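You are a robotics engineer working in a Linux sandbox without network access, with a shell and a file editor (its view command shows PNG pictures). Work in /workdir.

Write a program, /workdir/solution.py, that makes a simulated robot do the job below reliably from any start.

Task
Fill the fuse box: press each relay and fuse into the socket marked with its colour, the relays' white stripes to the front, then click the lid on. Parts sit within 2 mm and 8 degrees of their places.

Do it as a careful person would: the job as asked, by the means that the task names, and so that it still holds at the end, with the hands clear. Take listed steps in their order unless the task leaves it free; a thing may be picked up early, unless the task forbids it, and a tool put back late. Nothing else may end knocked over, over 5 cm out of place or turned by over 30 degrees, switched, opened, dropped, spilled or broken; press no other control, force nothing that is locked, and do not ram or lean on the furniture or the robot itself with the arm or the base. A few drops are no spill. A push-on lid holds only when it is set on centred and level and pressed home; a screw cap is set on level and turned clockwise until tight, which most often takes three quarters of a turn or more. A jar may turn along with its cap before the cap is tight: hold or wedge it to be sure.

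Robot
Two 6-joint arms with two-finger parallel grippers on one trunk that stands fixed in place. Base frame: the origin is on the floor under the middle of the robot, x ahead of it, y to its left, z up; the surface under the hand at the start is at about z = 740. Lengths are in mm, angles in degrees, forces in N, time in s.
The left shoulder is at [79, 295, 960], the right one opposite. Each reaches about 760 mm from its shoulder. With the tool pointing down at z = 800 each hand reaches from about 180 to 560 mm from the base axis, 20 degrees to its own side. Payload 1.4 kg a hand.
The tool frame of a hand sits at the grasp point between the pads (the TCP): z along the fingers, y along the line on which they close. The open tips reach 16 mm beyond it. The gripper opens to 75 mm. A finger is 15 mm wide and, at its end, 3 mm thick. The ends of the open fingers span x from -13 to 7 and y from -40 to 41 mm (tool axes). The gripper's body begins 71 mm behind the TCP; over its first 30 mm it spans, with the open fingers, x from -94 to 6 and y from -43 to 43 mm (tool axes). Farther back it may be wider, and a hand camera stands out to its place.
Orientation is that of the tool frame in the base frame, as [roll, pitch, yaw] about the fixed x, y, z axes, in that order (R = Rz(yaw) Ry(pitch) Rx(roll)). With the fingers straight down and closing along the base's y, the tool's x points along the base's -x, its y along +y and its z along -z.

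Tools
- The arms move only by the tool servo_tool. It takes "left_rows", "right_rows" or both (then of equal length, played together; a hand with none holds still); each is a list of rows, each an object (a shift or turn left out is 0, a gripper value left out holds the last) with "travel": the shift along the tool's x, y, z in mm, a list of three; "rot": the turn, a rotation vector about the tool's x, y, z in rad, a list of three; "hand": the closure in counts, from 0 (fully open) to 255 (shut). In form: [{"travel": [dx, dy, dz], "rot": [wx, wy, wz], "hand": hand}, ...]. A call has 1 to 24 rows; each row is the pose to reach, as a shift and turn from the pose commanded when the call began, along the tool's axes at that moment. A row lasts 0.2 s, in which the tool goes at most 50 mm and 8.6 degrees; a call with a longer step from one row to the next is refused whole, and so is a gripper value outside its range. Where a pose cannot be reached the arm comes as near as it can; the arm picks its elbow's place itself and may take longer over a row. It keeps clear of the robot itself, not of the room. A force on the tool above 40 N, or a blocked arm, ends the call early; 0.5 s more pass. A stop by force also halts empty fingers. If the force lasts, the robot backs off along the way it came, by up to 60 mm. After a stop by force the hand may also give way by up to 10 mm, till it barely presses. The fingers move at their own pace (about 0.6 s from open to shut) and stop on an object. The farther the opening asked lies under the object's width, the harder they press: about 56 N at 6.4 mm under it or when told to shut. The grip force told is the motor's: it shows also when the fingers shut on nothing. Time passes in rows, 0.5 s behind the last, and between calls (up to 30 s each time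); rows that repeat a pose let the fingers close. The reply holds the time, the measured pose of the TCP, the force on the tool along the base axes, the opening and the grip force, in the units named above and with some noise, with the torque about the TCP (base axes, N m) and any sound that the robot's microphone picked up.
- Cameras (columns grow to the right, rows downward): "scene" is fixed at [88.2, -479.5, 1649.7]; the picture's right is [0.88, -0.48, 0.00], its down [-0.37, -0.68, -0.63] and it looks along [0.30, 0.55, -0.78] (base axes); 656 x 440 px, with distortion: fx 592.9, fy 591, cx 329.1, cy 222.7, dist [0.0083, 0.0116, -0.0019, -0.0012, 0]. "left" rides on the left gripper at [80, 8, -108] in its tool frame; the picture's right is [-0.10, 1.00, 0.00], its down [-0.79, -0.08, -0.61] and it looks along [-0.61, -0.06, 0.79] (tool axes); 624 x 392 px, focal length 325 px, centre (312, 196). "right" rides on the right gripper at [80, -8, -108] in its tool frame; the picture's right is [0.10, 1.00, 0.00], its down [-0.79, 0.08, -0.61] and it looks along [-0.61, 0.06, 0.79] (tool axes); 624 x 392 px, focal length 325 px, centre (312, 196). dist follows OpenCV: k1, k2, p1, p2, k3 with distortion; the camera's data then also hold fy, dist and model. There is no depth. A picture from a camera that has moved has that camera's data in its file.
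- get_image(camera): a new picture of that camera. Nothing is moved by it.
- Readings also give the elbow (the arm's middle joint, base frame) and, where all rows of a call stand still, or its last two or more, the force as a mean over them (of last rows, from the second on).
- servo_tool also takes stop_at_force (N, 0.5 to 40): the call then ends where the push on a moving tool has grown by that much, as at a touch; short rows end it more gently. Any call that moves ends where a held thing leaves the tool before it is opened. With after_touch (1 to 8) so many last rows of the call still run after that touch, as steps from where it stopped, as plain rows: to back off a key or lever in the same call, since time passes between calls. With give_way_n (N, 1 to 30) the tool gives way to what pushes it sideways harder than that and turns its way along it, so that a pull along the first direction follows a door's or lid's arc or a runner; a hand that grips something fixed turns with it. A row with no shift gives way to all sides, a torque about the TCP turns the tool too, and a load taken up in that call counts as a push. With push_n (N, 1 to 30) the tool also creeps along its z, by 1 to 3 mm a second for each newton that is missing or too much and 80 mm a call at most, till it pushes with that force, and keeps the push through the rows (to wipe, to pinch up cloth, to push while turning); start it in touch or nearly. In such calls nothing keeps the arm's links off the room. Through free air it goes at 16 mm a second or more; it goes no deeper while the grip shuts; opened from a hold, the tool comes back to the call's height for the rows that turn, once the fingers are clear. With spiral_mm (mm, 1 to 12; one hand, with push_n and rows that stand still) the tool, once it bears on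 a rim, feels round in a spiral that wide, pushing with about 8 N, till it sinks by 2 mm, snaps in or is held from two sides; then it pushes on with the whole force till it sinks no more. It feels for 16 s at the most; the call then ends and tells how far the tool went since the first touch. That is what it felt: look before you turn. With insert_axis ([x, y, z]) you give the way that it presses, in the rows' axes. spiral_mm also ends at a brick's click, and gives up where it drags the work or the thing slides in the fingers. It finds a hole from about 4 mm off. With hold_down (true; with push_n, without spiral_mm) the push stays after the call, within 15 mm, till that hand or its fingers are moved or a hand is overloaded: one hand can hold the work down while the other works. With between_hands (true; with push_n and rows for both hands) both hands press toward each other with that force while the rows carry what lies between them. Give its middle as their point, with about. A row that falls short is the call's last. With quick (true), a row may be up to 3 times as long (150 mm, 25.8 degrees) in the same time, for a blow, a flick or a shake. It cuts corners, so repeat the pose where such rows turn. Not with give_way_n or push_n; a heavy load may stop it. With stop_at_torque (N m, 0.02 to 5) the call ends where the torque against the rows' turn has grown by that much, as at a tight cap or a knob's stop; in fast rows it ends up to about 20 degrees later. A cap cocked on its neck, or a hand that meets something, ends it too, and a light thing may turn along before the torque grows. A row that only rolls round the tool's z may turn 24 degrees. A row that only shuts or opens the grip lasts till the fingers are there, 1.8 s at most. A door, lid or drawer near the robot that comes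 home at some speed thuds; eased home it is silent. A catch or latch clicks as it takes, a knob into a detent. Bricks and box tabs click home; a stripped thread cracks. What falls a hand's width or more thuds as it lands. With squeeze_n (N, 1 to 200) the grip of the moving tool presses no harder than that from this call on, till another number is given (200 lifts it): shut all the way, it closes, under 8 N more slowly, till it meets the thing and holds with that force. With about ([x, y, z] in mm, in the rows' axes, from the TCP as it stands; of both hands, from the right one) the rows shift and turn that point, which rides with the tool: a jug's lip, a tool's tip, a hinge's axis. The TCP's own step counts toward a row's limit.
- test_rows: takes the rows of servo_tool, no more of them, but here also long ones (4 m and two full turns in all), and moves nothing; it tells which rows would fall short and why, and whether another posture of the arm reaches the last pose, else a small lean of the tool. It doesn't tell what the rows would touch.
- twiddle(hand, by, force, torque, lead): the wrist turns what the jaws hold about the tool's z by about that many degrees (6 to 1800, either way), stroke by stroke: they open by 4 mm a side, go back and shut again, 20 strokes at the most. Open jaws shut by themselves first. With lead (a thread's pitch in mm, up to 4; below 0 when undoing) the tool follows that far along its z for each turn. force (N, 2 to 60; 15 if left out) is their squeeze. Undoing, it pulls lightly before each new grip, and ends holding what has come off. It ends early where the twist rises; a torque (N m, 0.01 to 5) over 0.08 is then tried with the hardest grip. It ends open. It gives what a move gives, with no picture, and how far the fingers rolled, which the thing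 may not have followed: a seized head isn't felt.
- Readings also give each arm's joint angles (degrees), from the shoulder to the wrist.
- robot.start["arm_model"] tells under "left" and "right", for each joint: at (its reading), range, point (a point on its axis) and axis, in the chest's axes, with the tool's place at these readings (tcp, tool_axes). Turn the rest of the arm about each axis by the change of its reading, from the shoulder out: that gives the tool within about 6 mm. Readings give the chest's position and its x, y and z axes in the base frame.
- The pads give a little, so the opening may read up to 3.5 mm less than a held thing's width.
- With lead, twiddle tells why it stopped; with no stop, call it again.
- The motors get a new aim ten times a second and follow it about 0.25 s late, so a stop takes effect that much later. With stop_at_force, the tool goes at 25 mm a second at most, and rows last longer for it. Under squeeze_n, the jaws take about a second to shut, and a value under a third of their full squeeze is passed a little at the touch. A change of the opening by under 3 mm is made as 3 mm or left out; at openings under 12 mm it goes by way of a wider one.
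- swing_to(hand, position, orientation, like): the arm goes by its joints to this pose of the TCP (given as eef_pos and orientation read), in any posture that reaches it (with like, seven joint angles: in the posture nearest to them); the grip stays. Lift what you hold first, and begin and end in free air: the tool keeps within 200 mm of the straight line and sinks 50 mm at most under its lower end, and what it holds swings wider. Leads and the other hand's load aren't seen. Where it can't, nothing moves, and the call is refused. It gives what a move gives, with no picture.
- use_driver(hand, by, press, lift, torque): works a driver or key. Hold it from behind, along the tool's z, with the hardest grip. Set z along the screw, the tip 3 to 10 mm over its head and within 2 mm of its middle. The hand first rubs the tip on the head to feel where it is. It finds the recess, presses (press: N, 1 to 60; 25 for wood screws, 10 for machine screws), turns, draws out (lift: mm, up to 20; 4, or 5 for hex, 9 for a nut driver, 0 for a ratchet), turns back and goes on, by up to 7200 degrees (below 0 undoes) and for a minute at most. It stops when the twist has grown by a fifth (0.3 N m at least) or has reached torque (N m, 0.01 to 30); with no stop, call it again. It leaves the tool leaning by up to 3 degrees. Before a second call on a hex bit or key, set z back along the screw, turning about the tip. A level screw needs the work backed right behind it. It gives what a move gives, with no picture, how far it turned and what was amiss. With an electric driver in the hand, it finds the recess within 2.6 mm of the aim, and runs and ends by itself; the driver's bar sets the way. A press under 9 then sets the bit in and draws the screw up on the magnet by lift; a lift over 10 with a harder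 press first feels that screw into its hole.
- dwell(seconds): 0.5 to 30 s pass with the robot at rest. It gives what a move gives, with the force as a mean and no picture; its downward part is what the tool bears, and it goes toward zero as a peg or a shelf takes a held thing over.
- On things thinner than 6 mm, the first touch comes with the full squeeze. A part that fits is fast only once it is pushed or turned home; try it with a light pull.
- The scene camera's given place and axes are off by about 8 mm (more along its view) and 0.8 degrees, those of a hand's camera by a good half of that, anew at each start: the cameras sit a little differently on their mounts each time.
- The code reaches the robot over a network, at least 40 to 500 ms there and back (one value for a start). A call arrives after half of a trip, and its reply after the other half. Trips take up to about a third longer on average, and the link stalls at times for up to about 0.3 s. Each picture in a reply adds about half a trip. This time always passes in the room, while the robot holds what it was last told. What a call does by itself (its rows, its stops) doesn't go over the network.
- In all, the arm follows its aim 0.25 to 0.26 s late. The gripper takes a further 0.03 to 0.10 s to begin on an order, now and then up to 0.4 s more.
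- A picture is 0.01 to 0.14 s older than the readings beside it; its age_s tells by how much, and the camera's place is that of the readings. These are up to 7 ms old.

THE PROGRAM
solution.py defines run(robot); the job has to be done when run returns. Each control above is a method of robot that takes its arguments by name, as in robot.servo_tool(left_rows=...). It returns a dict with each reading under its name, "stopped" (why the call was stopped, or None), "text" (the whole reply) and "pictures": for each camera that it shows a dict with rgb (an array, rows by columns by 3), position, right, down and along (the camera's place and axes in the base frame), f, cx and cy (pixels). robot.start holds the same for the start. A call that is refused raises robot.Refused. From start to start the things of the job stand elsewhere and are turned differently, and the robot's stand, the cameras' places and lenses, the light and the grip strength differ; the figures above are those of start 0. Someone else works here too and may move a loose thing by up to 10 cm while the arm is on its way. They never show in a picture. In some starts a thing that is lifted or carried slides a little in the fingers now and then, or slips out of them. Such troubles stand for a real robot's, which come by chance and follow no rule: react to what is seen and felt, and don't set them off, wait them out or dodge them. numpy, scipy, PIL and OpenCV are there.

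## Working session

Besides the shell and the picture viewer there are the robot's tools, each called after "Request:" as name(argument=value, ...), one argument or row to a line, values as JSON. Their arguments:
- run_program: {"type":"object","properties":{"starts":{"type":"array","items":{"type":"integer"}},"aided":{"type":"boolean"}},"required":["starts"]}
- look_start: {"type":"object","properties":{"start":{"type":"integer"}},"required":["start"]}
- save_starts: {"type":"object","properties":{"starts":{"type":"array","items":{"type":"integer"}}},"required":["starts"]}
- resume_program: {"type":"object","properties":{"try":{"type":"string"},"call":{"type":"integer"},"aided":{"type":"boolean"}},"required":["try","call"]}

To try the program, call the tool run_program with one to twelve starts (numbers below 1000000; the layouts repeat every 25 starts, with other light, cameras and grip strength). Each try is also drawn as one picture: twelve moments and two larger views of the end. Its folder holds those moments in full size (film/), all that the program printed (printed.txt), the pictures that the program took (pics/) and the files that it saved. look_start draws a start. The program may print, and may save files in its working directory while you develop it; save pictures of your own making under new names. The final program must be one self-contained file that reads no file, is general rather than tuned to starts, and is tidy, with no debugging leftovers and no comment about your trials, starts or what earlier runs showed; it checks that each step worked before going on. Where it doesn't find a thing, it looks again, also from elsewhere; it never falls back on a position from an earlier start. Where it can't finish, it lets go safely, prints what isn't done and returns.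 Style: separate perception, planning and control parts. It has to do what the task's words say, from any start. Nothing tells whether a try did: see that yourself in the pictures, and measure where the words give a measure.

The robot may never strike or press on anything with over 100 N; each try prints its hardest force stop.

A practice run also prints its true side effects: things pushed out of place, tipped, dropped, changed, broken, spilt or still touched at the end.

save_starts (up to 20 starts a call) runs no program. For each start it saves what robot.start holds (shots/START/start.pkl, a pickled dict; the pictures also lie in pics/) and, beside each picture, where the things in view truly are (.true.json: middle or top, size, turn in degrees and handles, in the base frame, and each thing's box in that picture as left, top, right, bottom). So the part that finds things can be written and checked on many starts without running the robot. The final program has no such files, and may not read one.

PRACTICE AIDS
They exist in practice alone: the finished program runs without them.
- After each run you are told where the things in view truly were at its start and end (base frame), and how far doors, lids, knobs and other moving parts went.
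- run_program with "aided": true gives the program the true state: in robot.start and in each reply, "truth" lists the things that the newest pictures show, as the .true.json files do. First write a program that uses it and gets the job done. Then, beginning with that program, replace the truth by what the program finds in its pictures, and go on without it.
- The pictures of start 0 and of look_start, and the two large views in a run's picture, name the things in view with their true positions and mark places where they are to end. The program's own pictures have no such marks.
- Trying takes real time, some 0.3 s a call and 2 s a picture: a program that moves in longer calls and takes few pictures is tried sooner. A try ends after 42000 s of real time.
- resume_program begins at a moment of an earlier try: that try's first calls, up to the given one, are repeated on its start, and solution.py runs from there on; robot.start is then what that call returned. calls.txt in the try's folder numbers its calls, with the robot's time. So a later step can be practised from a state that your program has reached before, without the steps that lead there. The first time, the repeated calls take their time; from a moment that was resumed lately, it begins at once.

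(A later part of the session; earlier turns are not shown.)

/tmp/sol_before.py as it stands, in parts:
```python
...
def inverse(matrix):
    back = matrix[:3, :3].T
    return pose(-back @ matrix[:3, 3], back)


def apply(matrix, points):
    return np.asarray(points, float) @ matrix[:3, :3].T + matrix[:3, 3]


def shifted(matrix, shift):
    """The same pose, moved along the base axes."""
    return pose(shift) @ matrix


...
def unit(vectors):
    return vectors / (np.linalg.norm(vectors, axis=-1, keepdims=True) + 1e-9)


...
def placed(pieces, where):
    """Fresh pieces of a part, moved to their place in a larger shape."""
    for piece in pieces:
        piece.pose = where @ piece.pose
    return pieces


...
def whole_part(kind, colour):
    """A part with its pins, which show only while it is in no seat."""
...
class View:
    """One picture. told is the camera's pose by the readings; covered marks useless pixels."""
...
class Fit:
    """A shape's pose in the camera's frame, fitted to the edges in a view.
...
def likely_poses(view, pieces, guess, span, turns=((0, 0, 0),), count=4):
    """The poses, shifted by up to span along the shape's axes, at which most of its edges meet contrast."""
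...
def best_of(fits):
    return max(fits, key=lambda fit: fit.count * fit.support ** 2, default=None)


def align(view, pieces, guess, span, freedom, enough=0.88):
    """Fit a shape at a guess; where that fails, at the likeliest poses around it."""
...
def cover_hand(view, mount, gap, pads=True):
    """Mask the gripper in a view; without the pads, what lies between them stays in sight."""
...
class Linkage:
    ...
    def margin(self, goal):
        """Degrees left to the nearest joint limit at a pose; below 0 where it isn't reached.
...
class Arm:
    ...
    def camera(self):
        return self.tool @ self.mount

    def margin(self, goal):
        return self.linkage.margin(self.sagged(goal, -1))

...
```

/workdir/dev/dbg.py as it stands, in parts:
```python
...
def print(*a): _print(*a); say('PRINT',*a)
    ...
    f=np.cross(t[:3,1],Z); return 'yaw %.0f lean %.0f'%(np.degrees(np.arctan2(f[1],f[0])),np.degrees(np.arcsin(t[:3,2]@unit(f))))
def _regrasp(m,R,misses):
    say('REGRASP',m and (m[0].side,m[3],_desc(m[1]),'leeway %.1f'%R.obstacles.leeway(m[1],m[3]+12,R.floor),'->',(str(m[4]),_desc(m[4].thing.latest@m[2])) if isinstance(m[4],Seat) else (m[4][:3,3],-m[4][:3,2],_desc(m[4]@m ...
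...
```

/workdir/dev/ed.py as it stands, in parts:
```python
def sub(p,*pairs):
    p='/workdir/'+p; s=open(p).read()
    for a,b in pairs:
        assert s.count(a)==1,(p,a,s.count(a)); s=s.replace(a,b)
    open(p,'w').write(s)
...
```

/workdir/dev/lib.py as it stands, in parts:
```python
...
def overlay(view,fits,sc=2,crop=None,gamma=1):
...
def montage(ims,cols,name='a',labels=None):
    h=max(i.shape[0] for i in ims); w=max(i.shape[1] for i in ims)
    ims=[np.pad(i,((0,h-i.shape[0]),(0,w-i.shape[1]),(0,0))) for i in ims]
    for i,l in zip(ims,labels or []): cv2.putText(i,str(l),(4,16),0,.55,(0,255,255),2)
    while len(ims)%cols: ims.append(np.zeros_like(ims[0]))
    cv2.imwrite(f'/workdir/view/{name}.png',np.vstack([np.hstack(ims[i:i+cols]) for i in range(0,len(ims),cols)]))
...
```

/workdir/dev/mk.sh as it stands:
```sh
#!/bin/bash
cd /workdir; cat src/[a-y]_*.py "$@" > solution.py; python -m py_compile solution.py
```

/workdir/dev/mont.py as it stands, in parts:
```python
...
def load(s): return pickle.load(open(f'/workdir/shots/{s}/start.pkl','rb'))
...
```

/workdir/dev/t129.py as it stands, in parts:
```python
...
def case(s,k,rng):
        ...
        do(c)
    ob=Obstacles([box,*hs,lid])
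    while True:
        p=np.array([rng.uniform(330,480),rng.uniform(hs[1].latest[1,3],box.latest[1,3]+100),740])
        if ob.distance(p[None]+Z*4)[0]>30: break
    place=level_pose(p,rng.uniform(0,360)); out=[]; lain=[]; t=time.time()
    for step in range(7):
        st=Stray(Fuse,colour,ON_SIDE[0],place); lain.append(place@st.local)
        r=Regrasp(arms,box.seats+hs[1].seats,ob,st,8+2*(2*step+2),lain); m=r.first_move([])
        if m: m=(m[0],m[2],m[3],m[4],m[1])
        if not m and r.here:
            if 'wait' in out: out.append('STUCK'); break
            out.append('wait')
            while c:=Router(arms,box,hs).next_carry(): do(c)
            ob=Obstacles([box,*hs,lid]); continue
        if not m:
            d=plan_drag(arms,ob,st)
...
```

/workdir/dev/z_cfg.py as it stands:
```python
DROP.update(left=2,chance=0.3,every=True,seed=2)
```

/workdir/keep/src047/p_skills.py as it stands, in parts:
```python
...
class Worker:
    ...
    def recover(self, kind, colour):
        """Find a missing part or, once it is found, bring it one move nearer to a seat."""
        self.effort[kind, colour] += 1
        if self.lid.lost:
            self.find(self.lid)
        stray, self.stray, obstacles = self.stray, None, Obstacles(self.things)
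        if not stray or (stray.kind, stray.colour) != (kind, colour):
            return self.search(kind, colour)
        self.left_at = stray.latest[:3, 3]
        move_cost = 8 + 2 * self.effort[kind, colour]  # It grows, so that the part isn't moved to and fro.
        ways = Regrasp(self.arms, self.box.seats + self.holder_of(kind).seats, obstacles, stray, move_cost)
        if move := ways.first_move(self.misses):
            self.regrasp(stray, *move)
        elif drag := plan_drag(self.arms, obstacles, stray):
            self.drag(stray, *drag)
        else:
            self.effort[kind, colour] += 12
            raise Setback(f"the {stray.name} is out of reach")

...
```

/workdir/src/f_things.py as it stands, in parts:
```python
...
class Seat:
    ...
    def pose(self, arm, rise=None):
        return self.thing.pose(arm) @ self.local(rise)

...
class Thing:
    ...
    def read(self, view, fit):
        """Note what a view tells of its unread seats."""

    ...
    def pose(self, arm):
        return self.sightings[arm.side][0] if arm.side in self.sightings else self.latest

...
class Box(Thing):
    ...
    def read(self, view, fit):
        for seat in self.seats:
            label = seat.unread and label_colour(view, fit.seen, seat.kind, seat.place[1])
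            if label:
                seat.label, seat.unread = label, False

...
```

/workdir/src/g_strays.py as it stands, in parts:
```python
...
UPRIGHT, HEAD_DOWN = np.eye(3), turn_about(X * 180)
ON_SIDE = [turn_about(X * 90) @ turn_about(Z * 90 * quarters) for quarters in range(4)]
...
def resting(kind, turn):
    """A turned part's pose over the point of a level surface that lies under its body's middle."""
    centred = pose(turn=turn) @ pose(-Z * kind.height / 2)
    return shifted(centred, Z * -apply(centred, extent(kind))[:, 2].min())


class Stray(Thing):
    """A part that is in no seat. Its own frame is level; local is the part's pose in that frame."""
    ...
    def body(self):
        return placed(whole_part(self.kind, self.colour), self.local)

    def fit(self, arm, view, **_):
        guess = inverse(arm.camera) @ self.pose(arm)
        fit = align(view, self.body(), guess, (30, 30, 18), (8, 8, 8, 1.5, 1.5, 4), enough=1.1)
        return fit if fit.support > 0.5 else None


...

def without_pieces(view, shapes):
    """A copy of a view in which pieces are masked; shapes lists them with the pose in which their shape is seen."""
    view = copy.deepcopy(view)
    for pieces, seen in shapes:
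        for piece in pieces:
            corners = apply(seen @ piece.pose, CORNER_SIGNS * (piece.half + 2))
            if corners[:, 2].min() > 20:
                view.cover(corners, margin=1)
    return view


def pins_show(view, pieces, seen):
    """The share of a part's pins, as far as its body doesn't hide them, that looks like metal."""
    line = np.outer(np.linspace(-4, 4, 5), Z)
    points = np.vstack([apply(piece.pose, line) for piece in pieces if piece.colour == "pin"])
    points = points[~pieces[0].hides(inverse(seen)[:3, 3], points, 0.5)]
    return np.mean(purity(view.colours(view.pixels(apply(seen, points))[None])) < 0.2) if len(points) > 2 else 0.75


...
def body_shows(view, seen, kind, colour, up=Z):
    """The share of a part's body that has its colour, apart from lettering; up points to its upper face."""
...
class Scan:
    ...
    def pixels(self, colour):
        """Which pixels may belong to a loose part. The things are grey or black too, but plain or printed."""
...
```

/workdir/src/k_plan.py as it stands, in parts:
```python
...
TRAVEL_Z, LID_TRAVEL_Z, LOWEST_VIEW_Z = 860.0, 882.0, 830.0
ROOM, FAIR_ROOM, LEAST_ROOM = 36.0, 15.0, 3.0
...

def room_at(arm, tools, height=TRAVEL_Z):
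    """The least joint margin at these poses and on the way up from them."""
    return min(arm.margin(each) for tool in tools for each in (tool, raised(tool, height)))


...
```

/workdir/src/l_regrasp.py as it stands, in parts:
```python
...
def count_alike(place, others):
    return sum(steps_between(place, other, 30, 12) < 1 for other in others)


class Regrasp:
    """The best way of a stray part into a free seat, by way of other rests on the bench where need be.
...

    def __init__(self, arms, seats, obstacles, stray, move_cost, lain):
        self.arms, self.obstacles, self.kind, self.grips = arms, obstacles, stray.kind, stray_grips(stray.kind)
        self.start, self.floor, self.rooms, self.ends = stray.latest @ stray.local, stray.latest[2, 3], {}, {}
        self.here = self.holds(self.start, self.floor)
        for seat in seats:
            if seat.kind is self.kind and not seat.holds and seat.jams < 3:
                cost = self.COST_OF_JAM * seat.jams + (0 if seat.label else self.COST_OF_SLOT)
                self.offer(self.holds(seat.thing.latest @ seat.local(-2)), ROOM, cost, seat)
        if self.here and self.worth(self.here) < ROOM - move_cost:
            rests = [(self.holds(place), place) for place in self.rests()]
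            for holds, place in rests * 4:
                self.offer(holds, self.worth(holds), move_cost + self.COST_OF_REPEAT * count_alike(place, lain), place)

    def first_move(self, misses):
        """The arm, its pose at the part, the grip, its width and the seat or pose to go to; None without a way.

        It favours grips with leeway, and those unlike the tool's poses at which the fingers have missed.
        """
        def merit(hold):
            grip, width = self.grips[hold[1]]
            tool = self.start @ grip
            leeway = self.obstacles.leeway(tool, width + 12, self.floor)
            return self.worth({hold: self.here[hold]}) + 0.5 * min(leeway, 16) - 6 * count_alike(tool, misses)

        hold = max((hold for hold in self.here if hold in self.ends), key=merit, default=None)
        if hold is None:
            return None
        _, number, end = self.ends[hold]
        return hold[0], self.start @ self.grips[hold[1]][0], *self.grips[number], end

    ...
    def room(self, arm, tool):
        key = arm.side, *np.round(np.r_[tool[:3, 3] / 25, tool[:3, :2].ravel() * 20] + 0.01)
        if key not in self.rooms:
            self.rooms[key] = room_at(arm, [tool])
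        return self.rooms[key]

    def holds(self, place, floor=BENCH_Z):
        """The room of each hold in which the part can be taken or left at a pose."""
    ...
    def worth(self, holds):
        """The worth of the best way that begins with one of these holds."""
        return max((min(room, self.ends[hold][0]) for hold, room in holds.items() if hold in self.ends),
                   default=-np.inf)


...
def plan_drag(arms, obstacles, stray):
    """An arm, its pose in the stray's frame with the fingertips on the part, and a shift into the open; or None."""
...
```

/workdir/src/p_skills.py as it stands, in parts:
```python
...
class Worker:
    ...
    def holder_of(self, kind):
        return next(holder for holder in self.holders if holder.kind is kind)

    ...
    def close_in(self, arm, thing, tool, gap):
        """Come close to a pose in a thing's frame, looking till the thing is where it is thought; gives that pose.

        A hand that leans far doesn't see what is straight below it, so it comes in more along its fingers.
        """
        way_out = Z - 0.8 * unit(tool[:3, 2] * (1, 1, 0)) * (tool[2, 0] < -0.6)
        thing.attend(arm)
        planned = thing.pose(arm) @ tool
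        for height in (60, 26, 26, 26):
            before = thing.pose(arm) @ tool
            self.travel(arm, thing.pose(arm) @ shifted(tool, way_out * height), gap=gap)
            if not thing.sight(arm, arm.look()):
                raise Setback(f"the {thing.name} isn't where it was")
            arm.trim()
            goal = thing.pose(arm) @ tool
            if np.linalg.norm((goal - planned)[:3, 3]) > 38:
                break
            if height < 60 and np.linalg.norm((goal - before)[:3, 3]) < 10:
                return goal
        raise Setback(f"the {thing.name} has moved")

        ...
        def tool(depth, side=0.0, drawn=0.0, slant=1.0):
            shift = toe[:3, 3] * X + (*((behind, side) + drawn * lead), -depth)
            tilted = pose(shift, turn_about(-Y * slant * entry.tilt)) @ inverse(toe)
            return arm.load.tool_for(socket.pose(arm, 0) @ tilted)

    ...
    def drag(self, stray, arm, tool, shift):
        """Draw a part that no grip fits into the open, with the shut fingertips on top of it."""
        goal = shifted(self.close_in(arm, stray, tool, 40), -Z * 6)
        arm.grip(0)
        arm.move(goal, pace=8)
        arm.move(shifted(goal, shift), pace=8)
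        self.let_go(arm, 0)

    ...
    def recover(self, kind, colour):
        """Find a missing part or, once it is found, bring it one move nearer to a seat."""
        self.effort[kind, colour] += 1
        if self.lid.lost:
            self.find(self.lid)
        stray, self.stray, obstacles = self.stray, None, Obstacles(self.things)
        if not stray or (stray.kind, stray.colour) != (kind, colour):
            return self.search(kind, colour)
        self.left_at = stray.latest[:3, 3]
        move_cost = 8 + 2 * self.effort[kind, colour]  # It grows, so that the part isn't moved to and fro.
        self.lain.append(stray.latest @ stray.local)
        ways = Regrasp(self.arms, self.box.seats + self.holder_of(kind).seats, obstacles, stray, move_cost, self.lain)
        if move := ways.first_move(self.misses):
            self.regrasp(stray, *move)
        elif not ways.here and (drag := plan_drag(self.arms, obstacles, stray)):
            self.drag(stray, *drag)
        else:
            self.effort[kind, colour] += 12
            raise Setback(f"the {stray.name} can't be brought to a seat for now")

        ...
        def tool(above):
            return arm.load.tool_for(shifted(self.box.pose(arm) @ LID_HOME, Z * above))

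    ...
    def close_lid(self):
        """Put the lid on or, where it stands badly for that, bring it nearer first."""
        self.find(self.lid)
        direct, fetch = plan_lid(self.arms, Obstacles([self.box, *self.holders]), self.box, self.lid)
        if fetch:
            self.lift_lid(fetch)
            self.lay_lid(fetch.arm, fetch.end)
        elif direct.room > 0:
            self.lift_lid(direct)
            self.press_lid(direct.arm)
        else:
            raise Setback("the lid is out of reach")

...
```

```bash
cd /workdir/dev && cat > t139.py <<'EOF'
"""compare stray fit variants on logged sightings (flat fuses)"""
from lib import *
D=pickle.load(open('/tmp/sights.pkl','rb'))
class FA:
    def __init__(s,c): s.camera=c; s.side='x'
def prep(d):
    kind,colour,place,pins,_=d['st']
    if kind!='fuse' or abs(pins[2])>.5 or d['truth'] is None or np.linalg.norm(d['truth']['centre']-place[:3,3])>28 or d['truth']['tilt']<80: return None
    v=View(d['pic'],d['bal']); cover_hand(v,d['mount'],d['gap'])
    return v,Stray(Fuse,colour,ON_SIDE[0],place)
def flat(v,p,k):
    w=copy.copy(v); w.rgb=(v.rgb*((130+k)/(v.rgb.mean(2,keepdims=True)+k))**p).astype(np.float32); return w
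def variant(v,st,cam,w,count=8,any_=False):
    guess,pieces=inverse(cam)@st.latest,st.body()
    fits=[Fit(w,pieces,s,(8,8,8,1.5,1.5,4)) for s in [guess,*likely_poses(w,pieces,guess,(30,30,18),count=count)]]
    return best_of(f for f in fits if f.support>0.5 and body_shows(v,f.seen@st.local,Fuse,st.colour)>0.65)
V={'old':lambda v,st,c: st.fit(FA(c),v),
   'chk':lambda v,st,c: variant(v,st,c,v),
   'tint':lambda v,st,c: variant(v,st,c,flat(v,1,10),4),
   'half':lambda v,st,c: variant(v,st,c,flat(v,0.7,10),4)}
if __name__=='__main__':
    R=[]
    for i,d in list(enumerate(D))[int(sys.argv[1])::2]:
        p=prep(d)
        if not p: continue
        v,st=p; r={}
        for k,f in V.items():
            f=f(v,st,d['camera']); r[k]=f and (f.seen,f.support,f.count)
        R.append((i,r))
    pickle.dump(R,open(f'/tmp/var{sys.argv[1]}.pkl','wb')); print(len(R))
EOF
time (python t139.py 0 & python t139.py 1; wait)
cat > t140.py <<'EOF'
from t139 import *
R=sorted(sum((pickle.load(open(f'/tmp/var{k}.pkl','rb')) for k in (0,1)),[]),key=lambda r:r[0])
for graz in (0,1):
  for k in R[0][1]:
    rows=[]
    for i,r in R:
        d=D[i]; cam=d['camera']; mid=d['st'][2][:3,3]; ray=unit(mid-cam[:3,3])
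        if (ray[2]>-0.5)!=graz: continue
        if r[k] is None: rows.append([np.nan]*3); continue
        st=Stray(Fuse,'red',ON_SIDE[0],cam@r[k][0]); p=apply(st.latest@st.local,Z*5); e=p-d['truth']['centre']
        rows.append([e@ray,np.linalg.norm(e-ray*(e@ray)),r[k][1]])
    a=np.array(rows); ok=~np.isnan(a[:,0])
    print('grazing' if graz else 'steep',k,'n',len(a),'none',(~ok).sum(),'range err mean %.1f sd %.1f'%(a[ok,0].mean(),a[ok,0].std()),'>18:',(np.abs(a[ok,0])>18).sum(),'lateral %.1f'%a[ok,1].mean(),'sup %.2f, 10%%: %.2f'%(a[ok,2].mean(),np.percentile(a[ok,2],10)))
EOF
python t140.py
```

```text
282
284
steep old n 446 none 20 range err mean 0.5 sd 7.1 >18: 14 lateral 8.9 sup 0.83, 10%: 0.69
steep chk n 446 none 46 range err mean 0.6 sd 6.9 >18: 12 lateral 8.5 sup 0.84, 10%: 0.71
steep tint n 446 none 48 range err mean -0.5 sd 7.4 >18: 10 lateral 8.5 sup 0.74, 10%: 0.62
steep half n 446 none 46 range err mean -0.1 sd 6.9 >18: 5 lateral 8.5 sup 0.79, 10%: 0.67
grazing old n 120 none 7 range err mean 6.3 sd 12.4 >18: 18 lateral 8.9 sup 0.84, 10%: 0.60
grazing chk n 120 none 24 range err mean 4.6 sd 11.7 >18: 15 lateral 9.3 sup 0.86, 10%: 0.62
grazing tint n 120 none 24 range err mean 2.8 sd 5.9 >18: 2 lateral 9.0 sup 0.93, 10%: 0.86
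grazing half n 120 none 23 range err mean 3.1 sd 5.8 >18: 1 lateral 9.2 sup 0.93, 10%: 0.84
real	4m44.723s
user	8m54.239s
sys	0m23.456s
```

```bash
cd /workdir/dev && cat > t141.py <<'EOF'
from t139 import *
R=sorted(sum((pickle.load(open(f'/tmp/var{k}.pkl','rb')) for k in (0,1)),[]),key=lambda r:r[0])
ims=[];labs=[];last=None
for i,r in R:
    if r['half'] is None:
        d=D[i]; v,st=prep(d); w=flat(v,.7,10); guess,pieces=inverse(d['camera'])@st.latest,st.body()
        f=best_of([Fit(w,pieces,s,(8,8,8,1.5,1.5,4)) for s in [guess,*likely_poses(w,pieces,guess,(30,30,18))]])
        b=body_shows(v,f.seen@st.local,Fuse,st.colour)
        key=(d['run'],st.colour,round(st.latest[0,3]/15),round(st.latest[1,3]/15))
        if key==last: continue
        last=key
        c=np.clip(v.pixels(guess[:3,3]).astype(int),(70,50),(554,342))
        ims.append(overlay(v,[f],sc=2,crop=(c[0]-70,c[1]-50,c[0]+70,c[1]+50))); labs.append('%s %d %s %.2f %.2f'%(d['run'][1:3]+d['run'][-3:],d['n'],st.colour[0],f.support,b))
print(len(ims)); montage(ims[:30],5,'a',labs)
EOF
python t141.py
```

```text
23
```

View /workdir/view/a.png

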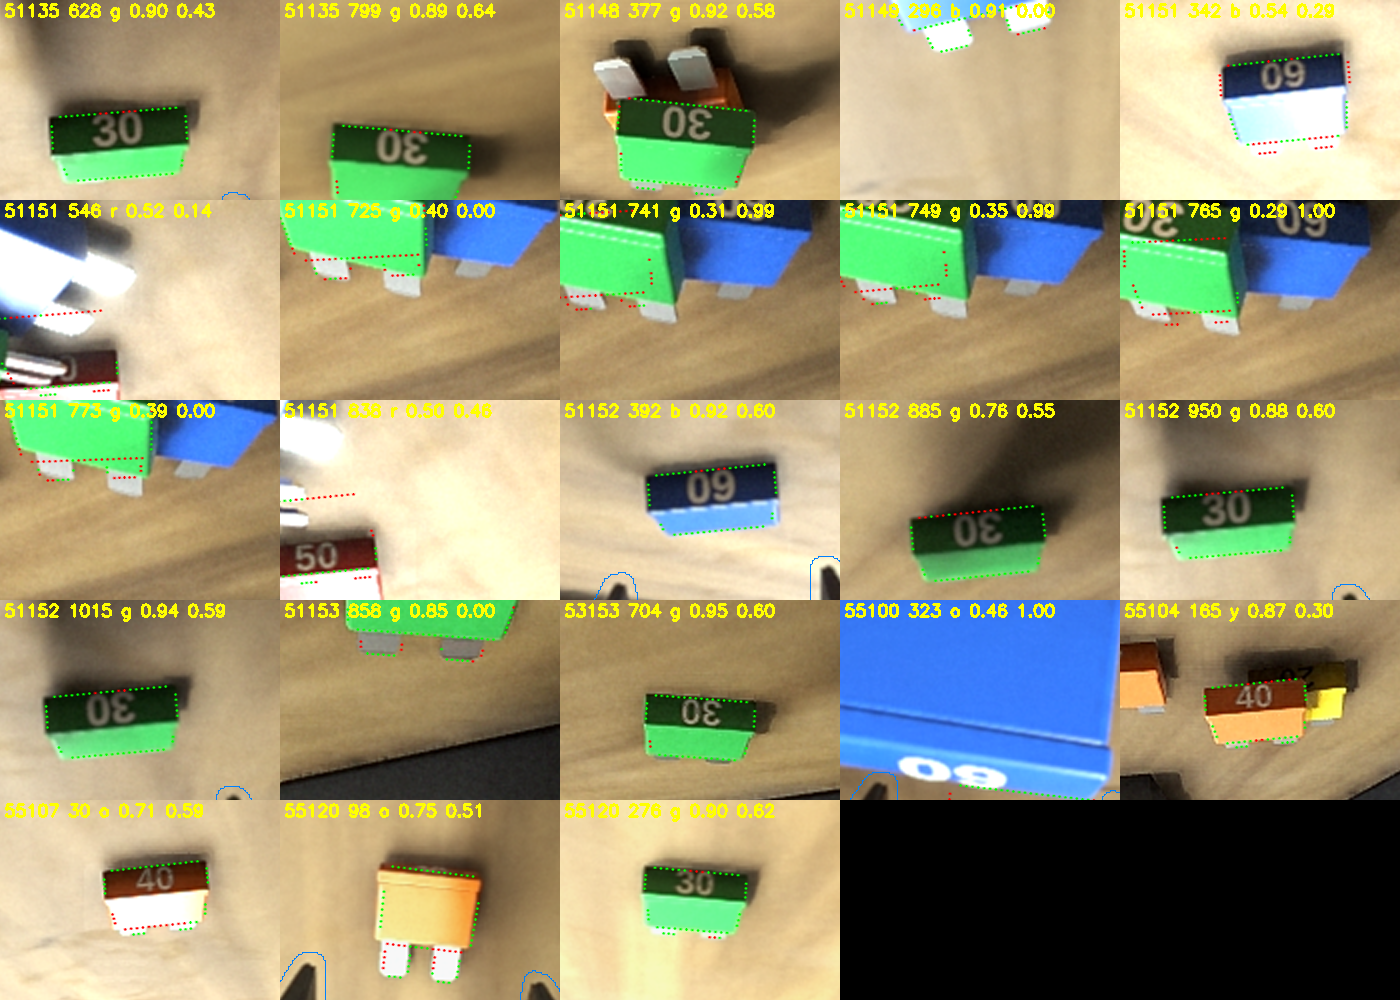

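```bash
cd /workdir/dev && cat t130.py; ls -la /tmp/*.pkl | head -30
```

```text
"""fuse identification with the present source against the logged result"""
from lib import *
CASES=[o for f in sorted(glob.glob('/tmp/fid_*.pkl')) for o in pickle.load(open(f,'rb'))]
def view_of(o):
    v=View.__new__(View); v.__dict__.update(o['view']); v.rgb=v.rgb.astype(np.float32); return v
for i,o in enumerate(CASES):
    v=view_of(o); old=max(o['cands'],key=lambda c:c[0],default=None); sc=Scan.__new__(Scan); sc.rest=v; sc.camera=o['camera']
    C=list(sc.candidates(Fuse,o['colour'],o['spot']))
    best={u:max([round(c[0]) for c in C if round(c[1][2,2])==u],default=0) for u in (-1,0,1)}
    t=min(o['truth'],key=lambda t:np.linalg.norm(np.array(t['centre'][:2])-o['spot'][:2]),default=None)
    if t and np.linalg.norm(np.array(t['centre'][:2])-o['spot'][:2])>45: t=None
    print(i,o['run'],o['n'],o['colour'],'old',old and int(round(old[1][2,2])),best,'true',t and (t['tilt'],t['centre'][2]),flush=True)
-rw-r--r-- 1 agent agent  13218657 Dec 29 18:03 /tmp/ba.pkl
-rw-r--r-- 1 agent agent      3597 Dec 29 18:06 /tmp/boxes.pkl
-rw-r--r-- 1 agent agent   1481094 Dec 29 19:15 /tmp/col.pkl
-rw-r--r-- 1 agent agent  34306516 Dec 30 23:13 /tmp/fid_040_start118.pkl
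-rw-r--r-- 1 agent agent   8575922 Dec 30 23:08 /tmp/fid_046_start129.pkl
-rw-r--r-- 1 agent agent  29151533 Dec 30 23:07 /tmp/fid_051_start135.pkl
-rw-r--r-- 1 agent agent  20575224 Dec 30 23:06 /tmp/fid_051_start148.pkl
-rw-r--r-- 1 agent agent  28412778 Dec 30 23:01 /tmp/fid_051_start149.pkl
-rw-r--r-- 1 agent agent  10287695 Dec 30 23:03 /tmp/fid_051_start151.pkl
-rw-r--r-- 1 agent agent  22297366 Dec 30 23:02 /tmp/fid_051_start153.pkl
-rw-r--r-- 1 agent agent  20580243 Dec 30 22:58 /tmp/fid_051_start154.pkl
-rw-r--r-- 1 agent agent     33644 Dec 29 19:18 /tmp/fits.pkl
-rw-r--r-- 1 agent agent 273523929 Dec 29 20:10 /tmp/holders.pkl
-rw-r--r-- 1 agent agent  12728751 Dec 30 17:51 /tmp/id_040_start110.pkl
-rw-r--r-- 1 agent agent   9551391 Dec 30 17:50 /tmp/id_040_start111.pkl
-rw-r--r-- 1 agent agent  15910407 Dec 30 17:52 /tmp/id_040_start112.pkl
-rw-r--r-- 1 agent agent   3182609 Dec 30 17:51 /tmp/id_040_start113.pkl
-rw-r--r-- 1 agent agent  70082681 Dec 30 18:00 /tmp/id_040_start115.pkl
-rw-r--r-- 1 agent agent   6365033 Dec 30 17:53 /tmp/id_040_start116.pkl
-rw-r--r-- 1 agent agent         5 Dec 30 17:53 /tmp/id_040_start117.pkl
-rw-r--r-- 1 agent agent         5 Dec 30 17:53 /tmp/id_040_start118.pkl
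-rw-r--r-- 1 agent agent         5 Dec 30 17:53 /tmp/id_046_start111.pkl
-rw-r--r-- 1 agent agent         5 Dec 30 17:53 /tmp/id_046_start113.pkl
-rw-r--r-- 1 agent agent  28687073 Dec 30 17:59 /tmp/id_046_start115.pkl
-rw-r--r-- 1 agent agent  12733713 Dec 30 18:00 /tmp/id_046_start117.pkl
-rw-r--r-- 1 agent agent   6378998 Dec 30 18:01 /tmp/id_046_start120.pkl
-rw-r--r-- 1 agent agent         5 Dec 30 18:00 /tmp/id_046_start129.pkl
-rw-r--r-- 1 agent agent  54127723 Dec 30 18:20 /tmp/id_old.pkl
-rw-r--r-- 1 agent agent   5715136 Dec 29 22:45 /tmp/labels.pkl
-rw-r--r-- 1 agent agent  46266581 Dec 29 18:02 /tmp/rect.pkl
```

```bash
cd /workdir/dev && grep -l "fid_" *.py; cat t128.py; cat rp.py; ls ../shots | tr '\n' ' '
```

```text
t128.py
t130.py
"""collect the fuse identifications of a run: view, camera, spot, truth"""
from rp import replay
import numpy as np, pickle, sys, re
run=sys.argv[1]; OUT=[]
last=max([int(m.group(1)) for l in open(f'/workdir/runs/{run}/trace.txt') if (m:=re.match(r'\[(\d+) .*STRAY \w+ fuse \(',l))] or [0])
if len(sys.argv)>2: last=min(last,int(sys.argv[2]))
def patch(G,L,rb):
    S=G['Scan']; old=S.candidates
    def cand(s,kind,colour,spot):
        out=list(old(s,kind,colour,spot))
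        if kind.name=='fuse':
            d=dict(s.rest.__dict__); d['rgb']=d['rgb'].astype(np.float16)
            OUT.append(dict(run=run,n=rb.i,colour=colour,spot=spot,camera=s.camera,view=d,
                cands=[(sc,t,f.seen,f.support,f.count) for sc,t,f in out],truth=[t for t in L[rb.i-1]['r'].get('truth') or [] if t['name']==colour+' fuse']))
        return out
    S.candidates=cand
try:
    if last: replay(run,last,patch)
except AssertionError as e: print('diverged',e)
pickle.dump(OUT,open(f'/tmp/fid_{run}.pkl','wb')); print(run,last,len(OUT))
"""replay(run,last,patch): run a logged try's own build against its log; patch(G,L,rb) may hook things"""
import sys,pickle,os,cv2,numpy as np
def replay(run,last,patch,src=None):
    src=open(src or f'/workdir/runs/{run}/solution.py').read()
    L=pickle.load(open(f'/workdir/runs/{run}/log.pkl','rb')); os.makedirs('/tmp/rp'+run,exist_ok=True); os.chdir('/tmp/rp'+run)
    S=pickle.load(open(f'/workdir/shots/{run.split("start")[1]}/start.pkl','rb'))
    class Done(BaseException): pass
    class R:
        start=S; Refused=type('Refused',(Exception,),{}); i=0
        def __getattr__(s,name):
            def call(**kw):
                e=L[s.i]; s.i+=1
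                if e['n']>last: raise Done
                assert e['name']==name,(e['n'],name); r=e['r']
                if name=='get_image': r=dict(r,pictures={c:{**p,'rgb':cv2.imdecode(p['rgb'],1)} for c,p in r['pictures'].items()})
                return r
            return call
    G={'__name__':'sol'}; exec(src,G); rb=R()
    exec(open('/workdir/dev/lib.py').read().split('def overlay')[1].split('def readpose')[0].join(['def overlay','']),G)
    patch(G,L,rb)
    try: G['run'](rb)
    except Done: pass
    return G
0 1 10 11 110 111 112 113 114 115 116 117 118 119 12 120 123 129 13 135 14 148 149 15 151 152 153 154 156 16 17 18 19 2 20 21 22 23 24 25 27 29 3 36 4 45 5 54 6 7 70 8 9 
```

Request:
save_starts(
  starts=[100,102,104,107],
)

```text
shots/100: start.pkl, pics/000_scene.true.json, pics/000_right.true.json, pics/000_left.true.json
shots/102: start.pkl, pics/000_scene.true.json, pics/000_right.true.json, pics/000_left.true.json
shots/104: start.pkl, pics/000_scene.true.json, pics/000_right.true.json, pics/000_left.true.json
shots/107: start.pkl, pics/000_scene.true.json, pics/000_right.true.json, pics/000_left.true.json
```

```bash
cd /workdir/dev && (python t128.py 055_start100 325; python t128.py 055_start120 300) & (cd /workdir/dev; python t128.py 055_start113 220; python t128.py 055_start107 300); wait
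cd /workdir/dev; cat > t142.py <<'EOF'
"""fuse identification: raw against flattened views; stores every candidate"""
from lib import *
CASES=[o for f in sorted(glob.glob('/tmp/fid_*.pkl')) for o in pickle.load(open(f,'rb'))]
def view_of(o):
    v=View.__new__(View); v.__dict__.update(o['view']); v.rgb=v.rgb.astype(np.float32); return v
def flat(v,p,k):
    w=copy.copy(v); w.rgb=(v.rgb*((130+k)/(v.rgb.mean(2,keepdims=True)+k))**p).astype(np.float32); return w
def cands(v,w,camera,colour,spot):
    yaws = np.outer(np.arange(0, 360, 10), Z); kind=Fuse
    for turn in (HEAD_DOWN, ON_SIDE[0], UPRIGHT):
        local = resting(kind, turn); pieces = placed(whole_part(kind, colour), local)
        for start in likely_poses(w, pieces, inverse(camera) @ pose(spot), (24, 24, 0), yaws, count=8):
            fit = Fit(w, pieces, start, (8, 8, 8, 2, 2, 8))
            yield dict(up=round(turn[2,2]),place=camera@fit.seen,local=local,sup=fit.support,count=fit.count,body=body_shows(v, fit.seen @ local, kind, colour, turn[2]),pins=pins_show(v, pieces, fit.seen))
if __name__=='__main__':
    R=[]
    for i,o in list(enumerate(CASES))[int(sys.argv[1])::2]:
        v=view_of(o); R.append((i,{k:list(cands(v,w,o['camera'],o['colour'],o['spot'])) for k,w in (('raw',v),('half',flat(v,.7,10)),('third',flat(v,.4,10)))}))
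    pickle.dump(R,open(f'/tmp/cand{sys.argv[1]}.pkl','wb')); print(len(R))
EOF
```

```text
Setback: the blue fuse can't be brought to a seat for now.
Setback: the orange fuse isn't where it was.
055_start100 325 5
Setback: the orange fuse isn't where it was.
Setback: the right hand was stopped on its way.
Setback: the right hand was stopped on its way.
Setback: the right hand was stopped on its way.
Setback: the right hand was stopped on its way.
Setback: the right hand was stopped on its way.
055_start113 220 11
055_start107 300 4
Setback: the orange fuse isn't where it was.
Setback: the fingers missed the green fuse.
055_start120 300 9
```

```bash
cd /workdir/dev && time (python t142.py 0 & python t142.py 1; wait)
```

```text
66
65
real	4m53.626s
user	9m28.247s
sys	0m4.213s
```

```bash
cd /workdir/dev && cat > t143.py <<'EOF'
from t142 import *
R=sorted(sum((pickle.load(open(f'/tmp/cand{k}.pkl','rb')) for k in (0,1)),[]),key=lambda r:r[0])
def pick(C,o,sd):
    C=[c for c in C if c['body']>.65 and c['count']>30 and c['sup']>.45]
    return max(C,key=lambda c:c['count']*c['sup']**2*c['body']*(1+c['pins'])/(1+((c['place'][2,3]-o['spot'][2])/sd)**2),default=None)
for k in ('raw','third','half'):
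  for sd in (1e9,20,12):
    good=miss=wrong=false=0; dz=[]; W=[]
    for i,r in R:
        o=CASES[i]; c=pick(r[k],o,sd)
        t=min(o['truth'],key=lambda t:np.linalg.norm(np.array(t['centre'][:2])-o['spot'][:2]),default=None)
        if t and np.linalg.norm(np.array(t['centre'][:2])-o['spot'][:2])>40: t=None
        if not t:
            false+=c is not None; continue
        up=0 if 70<t['tilt']<110 else 1 if t['tilt']<15 else -1 if t['tilt']>165 else None
        if up is None: continue
        if c is None: miss+=1; W.append(('miss',i))
        elif c['up']!=up: wrong+=1; W.append((i,up,c['up'],t['centre'][2]))
        else: good+=1; dz.append(c['place'][2,3]-o['spot'][2])
    print(k,sd,'good',good,'miss',miss,'wrong',wrong,'false',false,'dz %.1f sd %.1f'%(np.mean(dz),np.std(dz)),(np.abs(dz)>8).sum(),W)
EOF
python t143.py
```

```text
raw 1000000000.0 good 128 miss 1 wrong 2 false 0 dz 0.6 sd 4.8 10 [(94, 0, -1, 744.0), ('miss', 95), (102, 1, -1, 757.0)]
raw 20 good 128 miss 1 wrong 2 false 0 dz 0.8 sd 4.5 8 [(94, 0, -1, 744.0), ('miss', 95), (102, 1, -1, 757.0)]
raw 12 good 128 miss 1 wrong 2 false 0 dz 0.8 sd 4.3 8 [(94, 0, -1, 744.0), ('miss', 95), (102, 1, -1, 757.0)]
third 1000000000.0 good 127 miss 0 wrong 4 false 0 dz 1.5 sd 3.8 6 [(70, 1, -1, 757.0), (94, 0, -1, 744.0), (95, 0, -1, 744.0), (102, 1, -1, 757.0)]
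third 20 good 127 miss 0 wrong 4 false 0 dz 1.5 sd 3.8 5 [(70, 1, -1, 757.0), (94, 0, -1, 744.0), (95, 0, -1, 744.0), (102, 1, -1, 757.0)]
third 12 good 127 miss 0 wrong 4 false 0 dz 1.5 sd 3.6 4 [(70, 1, -1, 757.0), (94, 0, -1, 744.0), (95, 0, -1, 744.0), (102, 1, -1, 757.0)]
half 1000000000.0 good 125 miss 1 wrong 5 false 0 dz 2.3 sd 3.4 4 [(65, 1, -1, 757.0), (66, 1, -1, 757.0), (70, 1, -1, 757.0), (94, 0, -1, 744.0), ('miss', 95), (102, 1, -1, 757.0)]
half 20 good 125 miss 1 wrong 5 false 0 dz 2.2 sd 3.4 4 [(65, 1, -1, 757.0), (66, 1, -1, 757.0), (70, 1, -1, 757.0), (94, 0, -1, 744.0), ('miss', 95), (102, 1, -1, 757.0)]
half 12 good 125 miss 1 wrong 5 false 0 dz 2.2 sd 3.3 4 [(65, 1, -1, 757.0), (66, 1, -1, 757.0), (70, 1, -1, 757.0), (94, 0, -1, 744.0), ('miss', 95), (102, 1, -1, 757.0)]
```

```bash
cd /workdir && python - <<'EOF'
exec(open('dev/ed.py').read())
sub('src/g_strays.py',
('''        guess = inverse(arm.camera) @ self.pose(arm)
        fit = align(view, self.body(), guess, (30, 30, 18), (8, 8, 8, 1.5, 1.5, 4), enough=1.1)
''','''        view, guess = without_shade(view) if self.kind is Fuse else view, inverse(arm.camera) @ self.pose(arm)
        fit = align(view, self.body(), guess, (30, 30, 18), (8, 8, 8, 1.5, 1.5, 4), enough=1.1)
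'''),
('''def without_pieces(view, shapes):''','''def without_shade(view):
    """A copy of a view with little left of light and shade, so that a part's dark side has the colour of the rest."""
    view = copy.copy(view)
    view.rgb = (view.rgb * (140 / (view.rgb.mean(2, keepdims=True) + 10)) ** 0.7).astype(np.float32)
    return view


def without_pieces(view, shapes):'''))
sub('src/k_plan.py',
('''def room_at(arm, tools, height=TRAVEL_Z):''','''def hover(tool, height):
    """A pose on the way to a grasp. A hand that leans far doesn't see what is straight below it, so it stays back."""
    back = 0.8 * unit(tool[:3, 2] * (1, 1, 0)) * (tool[2, 0] < -0.6)
    return shifted(tool, (Z - back) * height)


def room_at(arm, tools, height=TRAVEL_Z):'''))
sub('src/p_skills.py',
('''        """Come close to a pose in a thing's frame, looking till the thing is where it is thought; gives that pose.

        A hand that leans far doesn't see what is straight below it, so it comes in more along its fingers.
        """
        way_out = Z - 0.8 * unit(tool[:3, 2] * (1, 1, 0)) * (tool[2, 0] < -0.6)
''','''        """Come close to a pose in a thing's frame, looking till the thing is where it is thought; gives that pose."""
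'''),
('''thing.pose(arm) @ shifted(tool, way_out * height), gap=gap)''','''hover(before, height), gap=gap)'''),
('''        ways = Regrasp(self.arms, self.box.seats + self.holder_of(kind).seats, obstacles, stray, move_cost, self.lain)
        if move := ways.first_move(self.misses):
''','''        seats = self.box.seats + self.holder_of(kind).seats
        if move := Regrasp(self.arms, seats, obstacles, stray, move_cost, self.lain, self.misses).first_move():
'''),
('''elif not ways.here and (drag := plan_drag(self.arms, obstacles, stray)):''','''elif drag := plan_drag(self.arms, obstacles, stray):'''),
('''can't be brought to a seat for now''','''is out of reach'''),
('''"""Draw a part that no grip fits into the open, with the shut fingertips on top of it."""''','''"""With the shut fingertips on top of a part that no grip fits, draw it into the open or tip it over."""'''))
sub('src/l_regrasp.py',
('''stray, move_cost, lain):
''','''stray, move_cost, lain, misses):
'''),
('''        self.here = self.holds(self.start, self.floor)
''','''        self.here, self.misses = self.holds(self.start, self.floor), misses
'''),
('''        if self.here and self.worth(self.here) < ROOM - move_cost:''','''        if self.here and (misses or self.worth(self.here) < ROOM - move_cost):'''),
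('''def first_move(self, misses):''','''def first_move(self):'''),
('''6 * count_alike(tool, misses)''','''6 * count_alike(tool, self.misses)'''),
('''            self.rooms[key] = room_at(arm, [tool])
''','''            self.rooms[key] = min(room_at(arm, [tool]), arm.margin(hover(tool, 70)))
'''))
sub('dev/dbg.py',("def _regrasp(m,R,misses):","def _regrasp(m,R):"))
sub('dev/t129.py',("8+2*(2*step+2),lain); m=r.first_move([])","8+2*(2*step+2),lain,[]); m=r.first_move()"))
EOF
grep -n "hover" src/*.py; awk 'length>120{print FILENAME": "FNR}' src/*.py; cd dev; (timeout 550 python t129.py 0 3 > /tmp/a0.txt &  timeout 550 python t129.py 1 8 > /tmp/a1.txt; wait) ; cat /tmp/a0.txt /tmp/a1.txt | cut -d'|' -f2
```

```text
src/k_plan.py:28:def hover(tool, height):
src/l_regrasp.py:103:            self.rooms[key] = min(room_at(arm, [tool]), arm.margin(hover(tool, 70)))
src/p_skills.py:98:            self.travel(arm, hover(before, height), gap=gap)
 restr > r y91 l45>y-89 l-45 slot8 room 26/11 lw 11 > done 13 44s
 restr > r y89 l45>y-90 l-45 box8 room 42/8 lw 10 > done 13 38s
 restl > r y60 l45>y-90 l-45 box8 room 46/7 lw 13 > done 13 40s
 restr > restl > r y61 l45>y-100 l-45 slot8 room 32/42 lw 11 > done 13 45s
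 restl > r y90 l45>y-90 l-45 box7 room 48/24 lw 8 > done 13 30s
 restr > r y90 l45>y-85 l-45 slot8 room 55/27 lw 11 > done 13 28s
 restl > r y88 l45>y125 l-45 slot1 room 57/39 lw 11 > done 13 30s
 r y-17 l45>y-90 l-45 box8 room 34/26 lw 13 > done 13 12s
 restr > r y89 l45>y-90 l-45 box8 room 30/17 lw 6 > done 13 41s
 restl > r y92 l45>y-90 l-45 box8 room 48/17 lw 10 > done 13 43s
 restr > r y89 l45>y-90 l-45 box8 room 29/22 lw 10 > done 13 34s
 restr > r y87 l45>y-90 l-45 box8 room 33/23 lw 11 > done 13 30s
 restr > r y90 l45>y117 l-45 slot1 room 33/37 lw 7 > done 13 29s
 restl > r y91 l45>y-97 l-45 slot2 room 48/31 lw 8 > done 13 32s
 restl > r y67 l45>y-68 l-45 slot2 room 52/35 lw 8 > done 13 26s
 restr > r y88 l45>y-113 l-45 slot8 room 49/45 lw 11 > done 13 29s
 r y9 l45>y-107 l-45 slot3 room 55/38 lw 10 > done 13 12s
 restr > r y89 l45>y-90 l-45 box8 room 29/21 lw 10 > done 13 34s
 restr > r y89 l45>y-117 l-45 slot4 room 34/30 lw 11 > done 13 29s
 restr > r y90 l45>y116 l-45 slot2 room 49/43 lw 10 > done 13 28s
 restr > r y92 l45>y-99 l-45 slot3 room 48/38 lw 10 > done 13 30s
 restr > r y90 l45>y112 l-45 slot7 room 25/24 lw 8 > done 13 42s
 restl > r y87 l45>y-73 l-45 slot2 room 42/41 lw 8 > done 13 29s
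 restl > r y62 l45>y-90 l-45 box8 room 40/29 lw 10 > done 13 30s
 restl > r y92 l45>y-90 l-45 box8 room 48/32 lw 10 > done 13 29s
```

```bash
cd /workdir && echo "DROP.update(left=2,chance=0.25,every=True,seed=7)" > dev/z_cfg.py && cp -r src keep/src056 && dev/mk.sh dev/dbg.py dev/z_slip.py dev/z_cfg.py; python -c "import solution"
```

```text
(no output)
```

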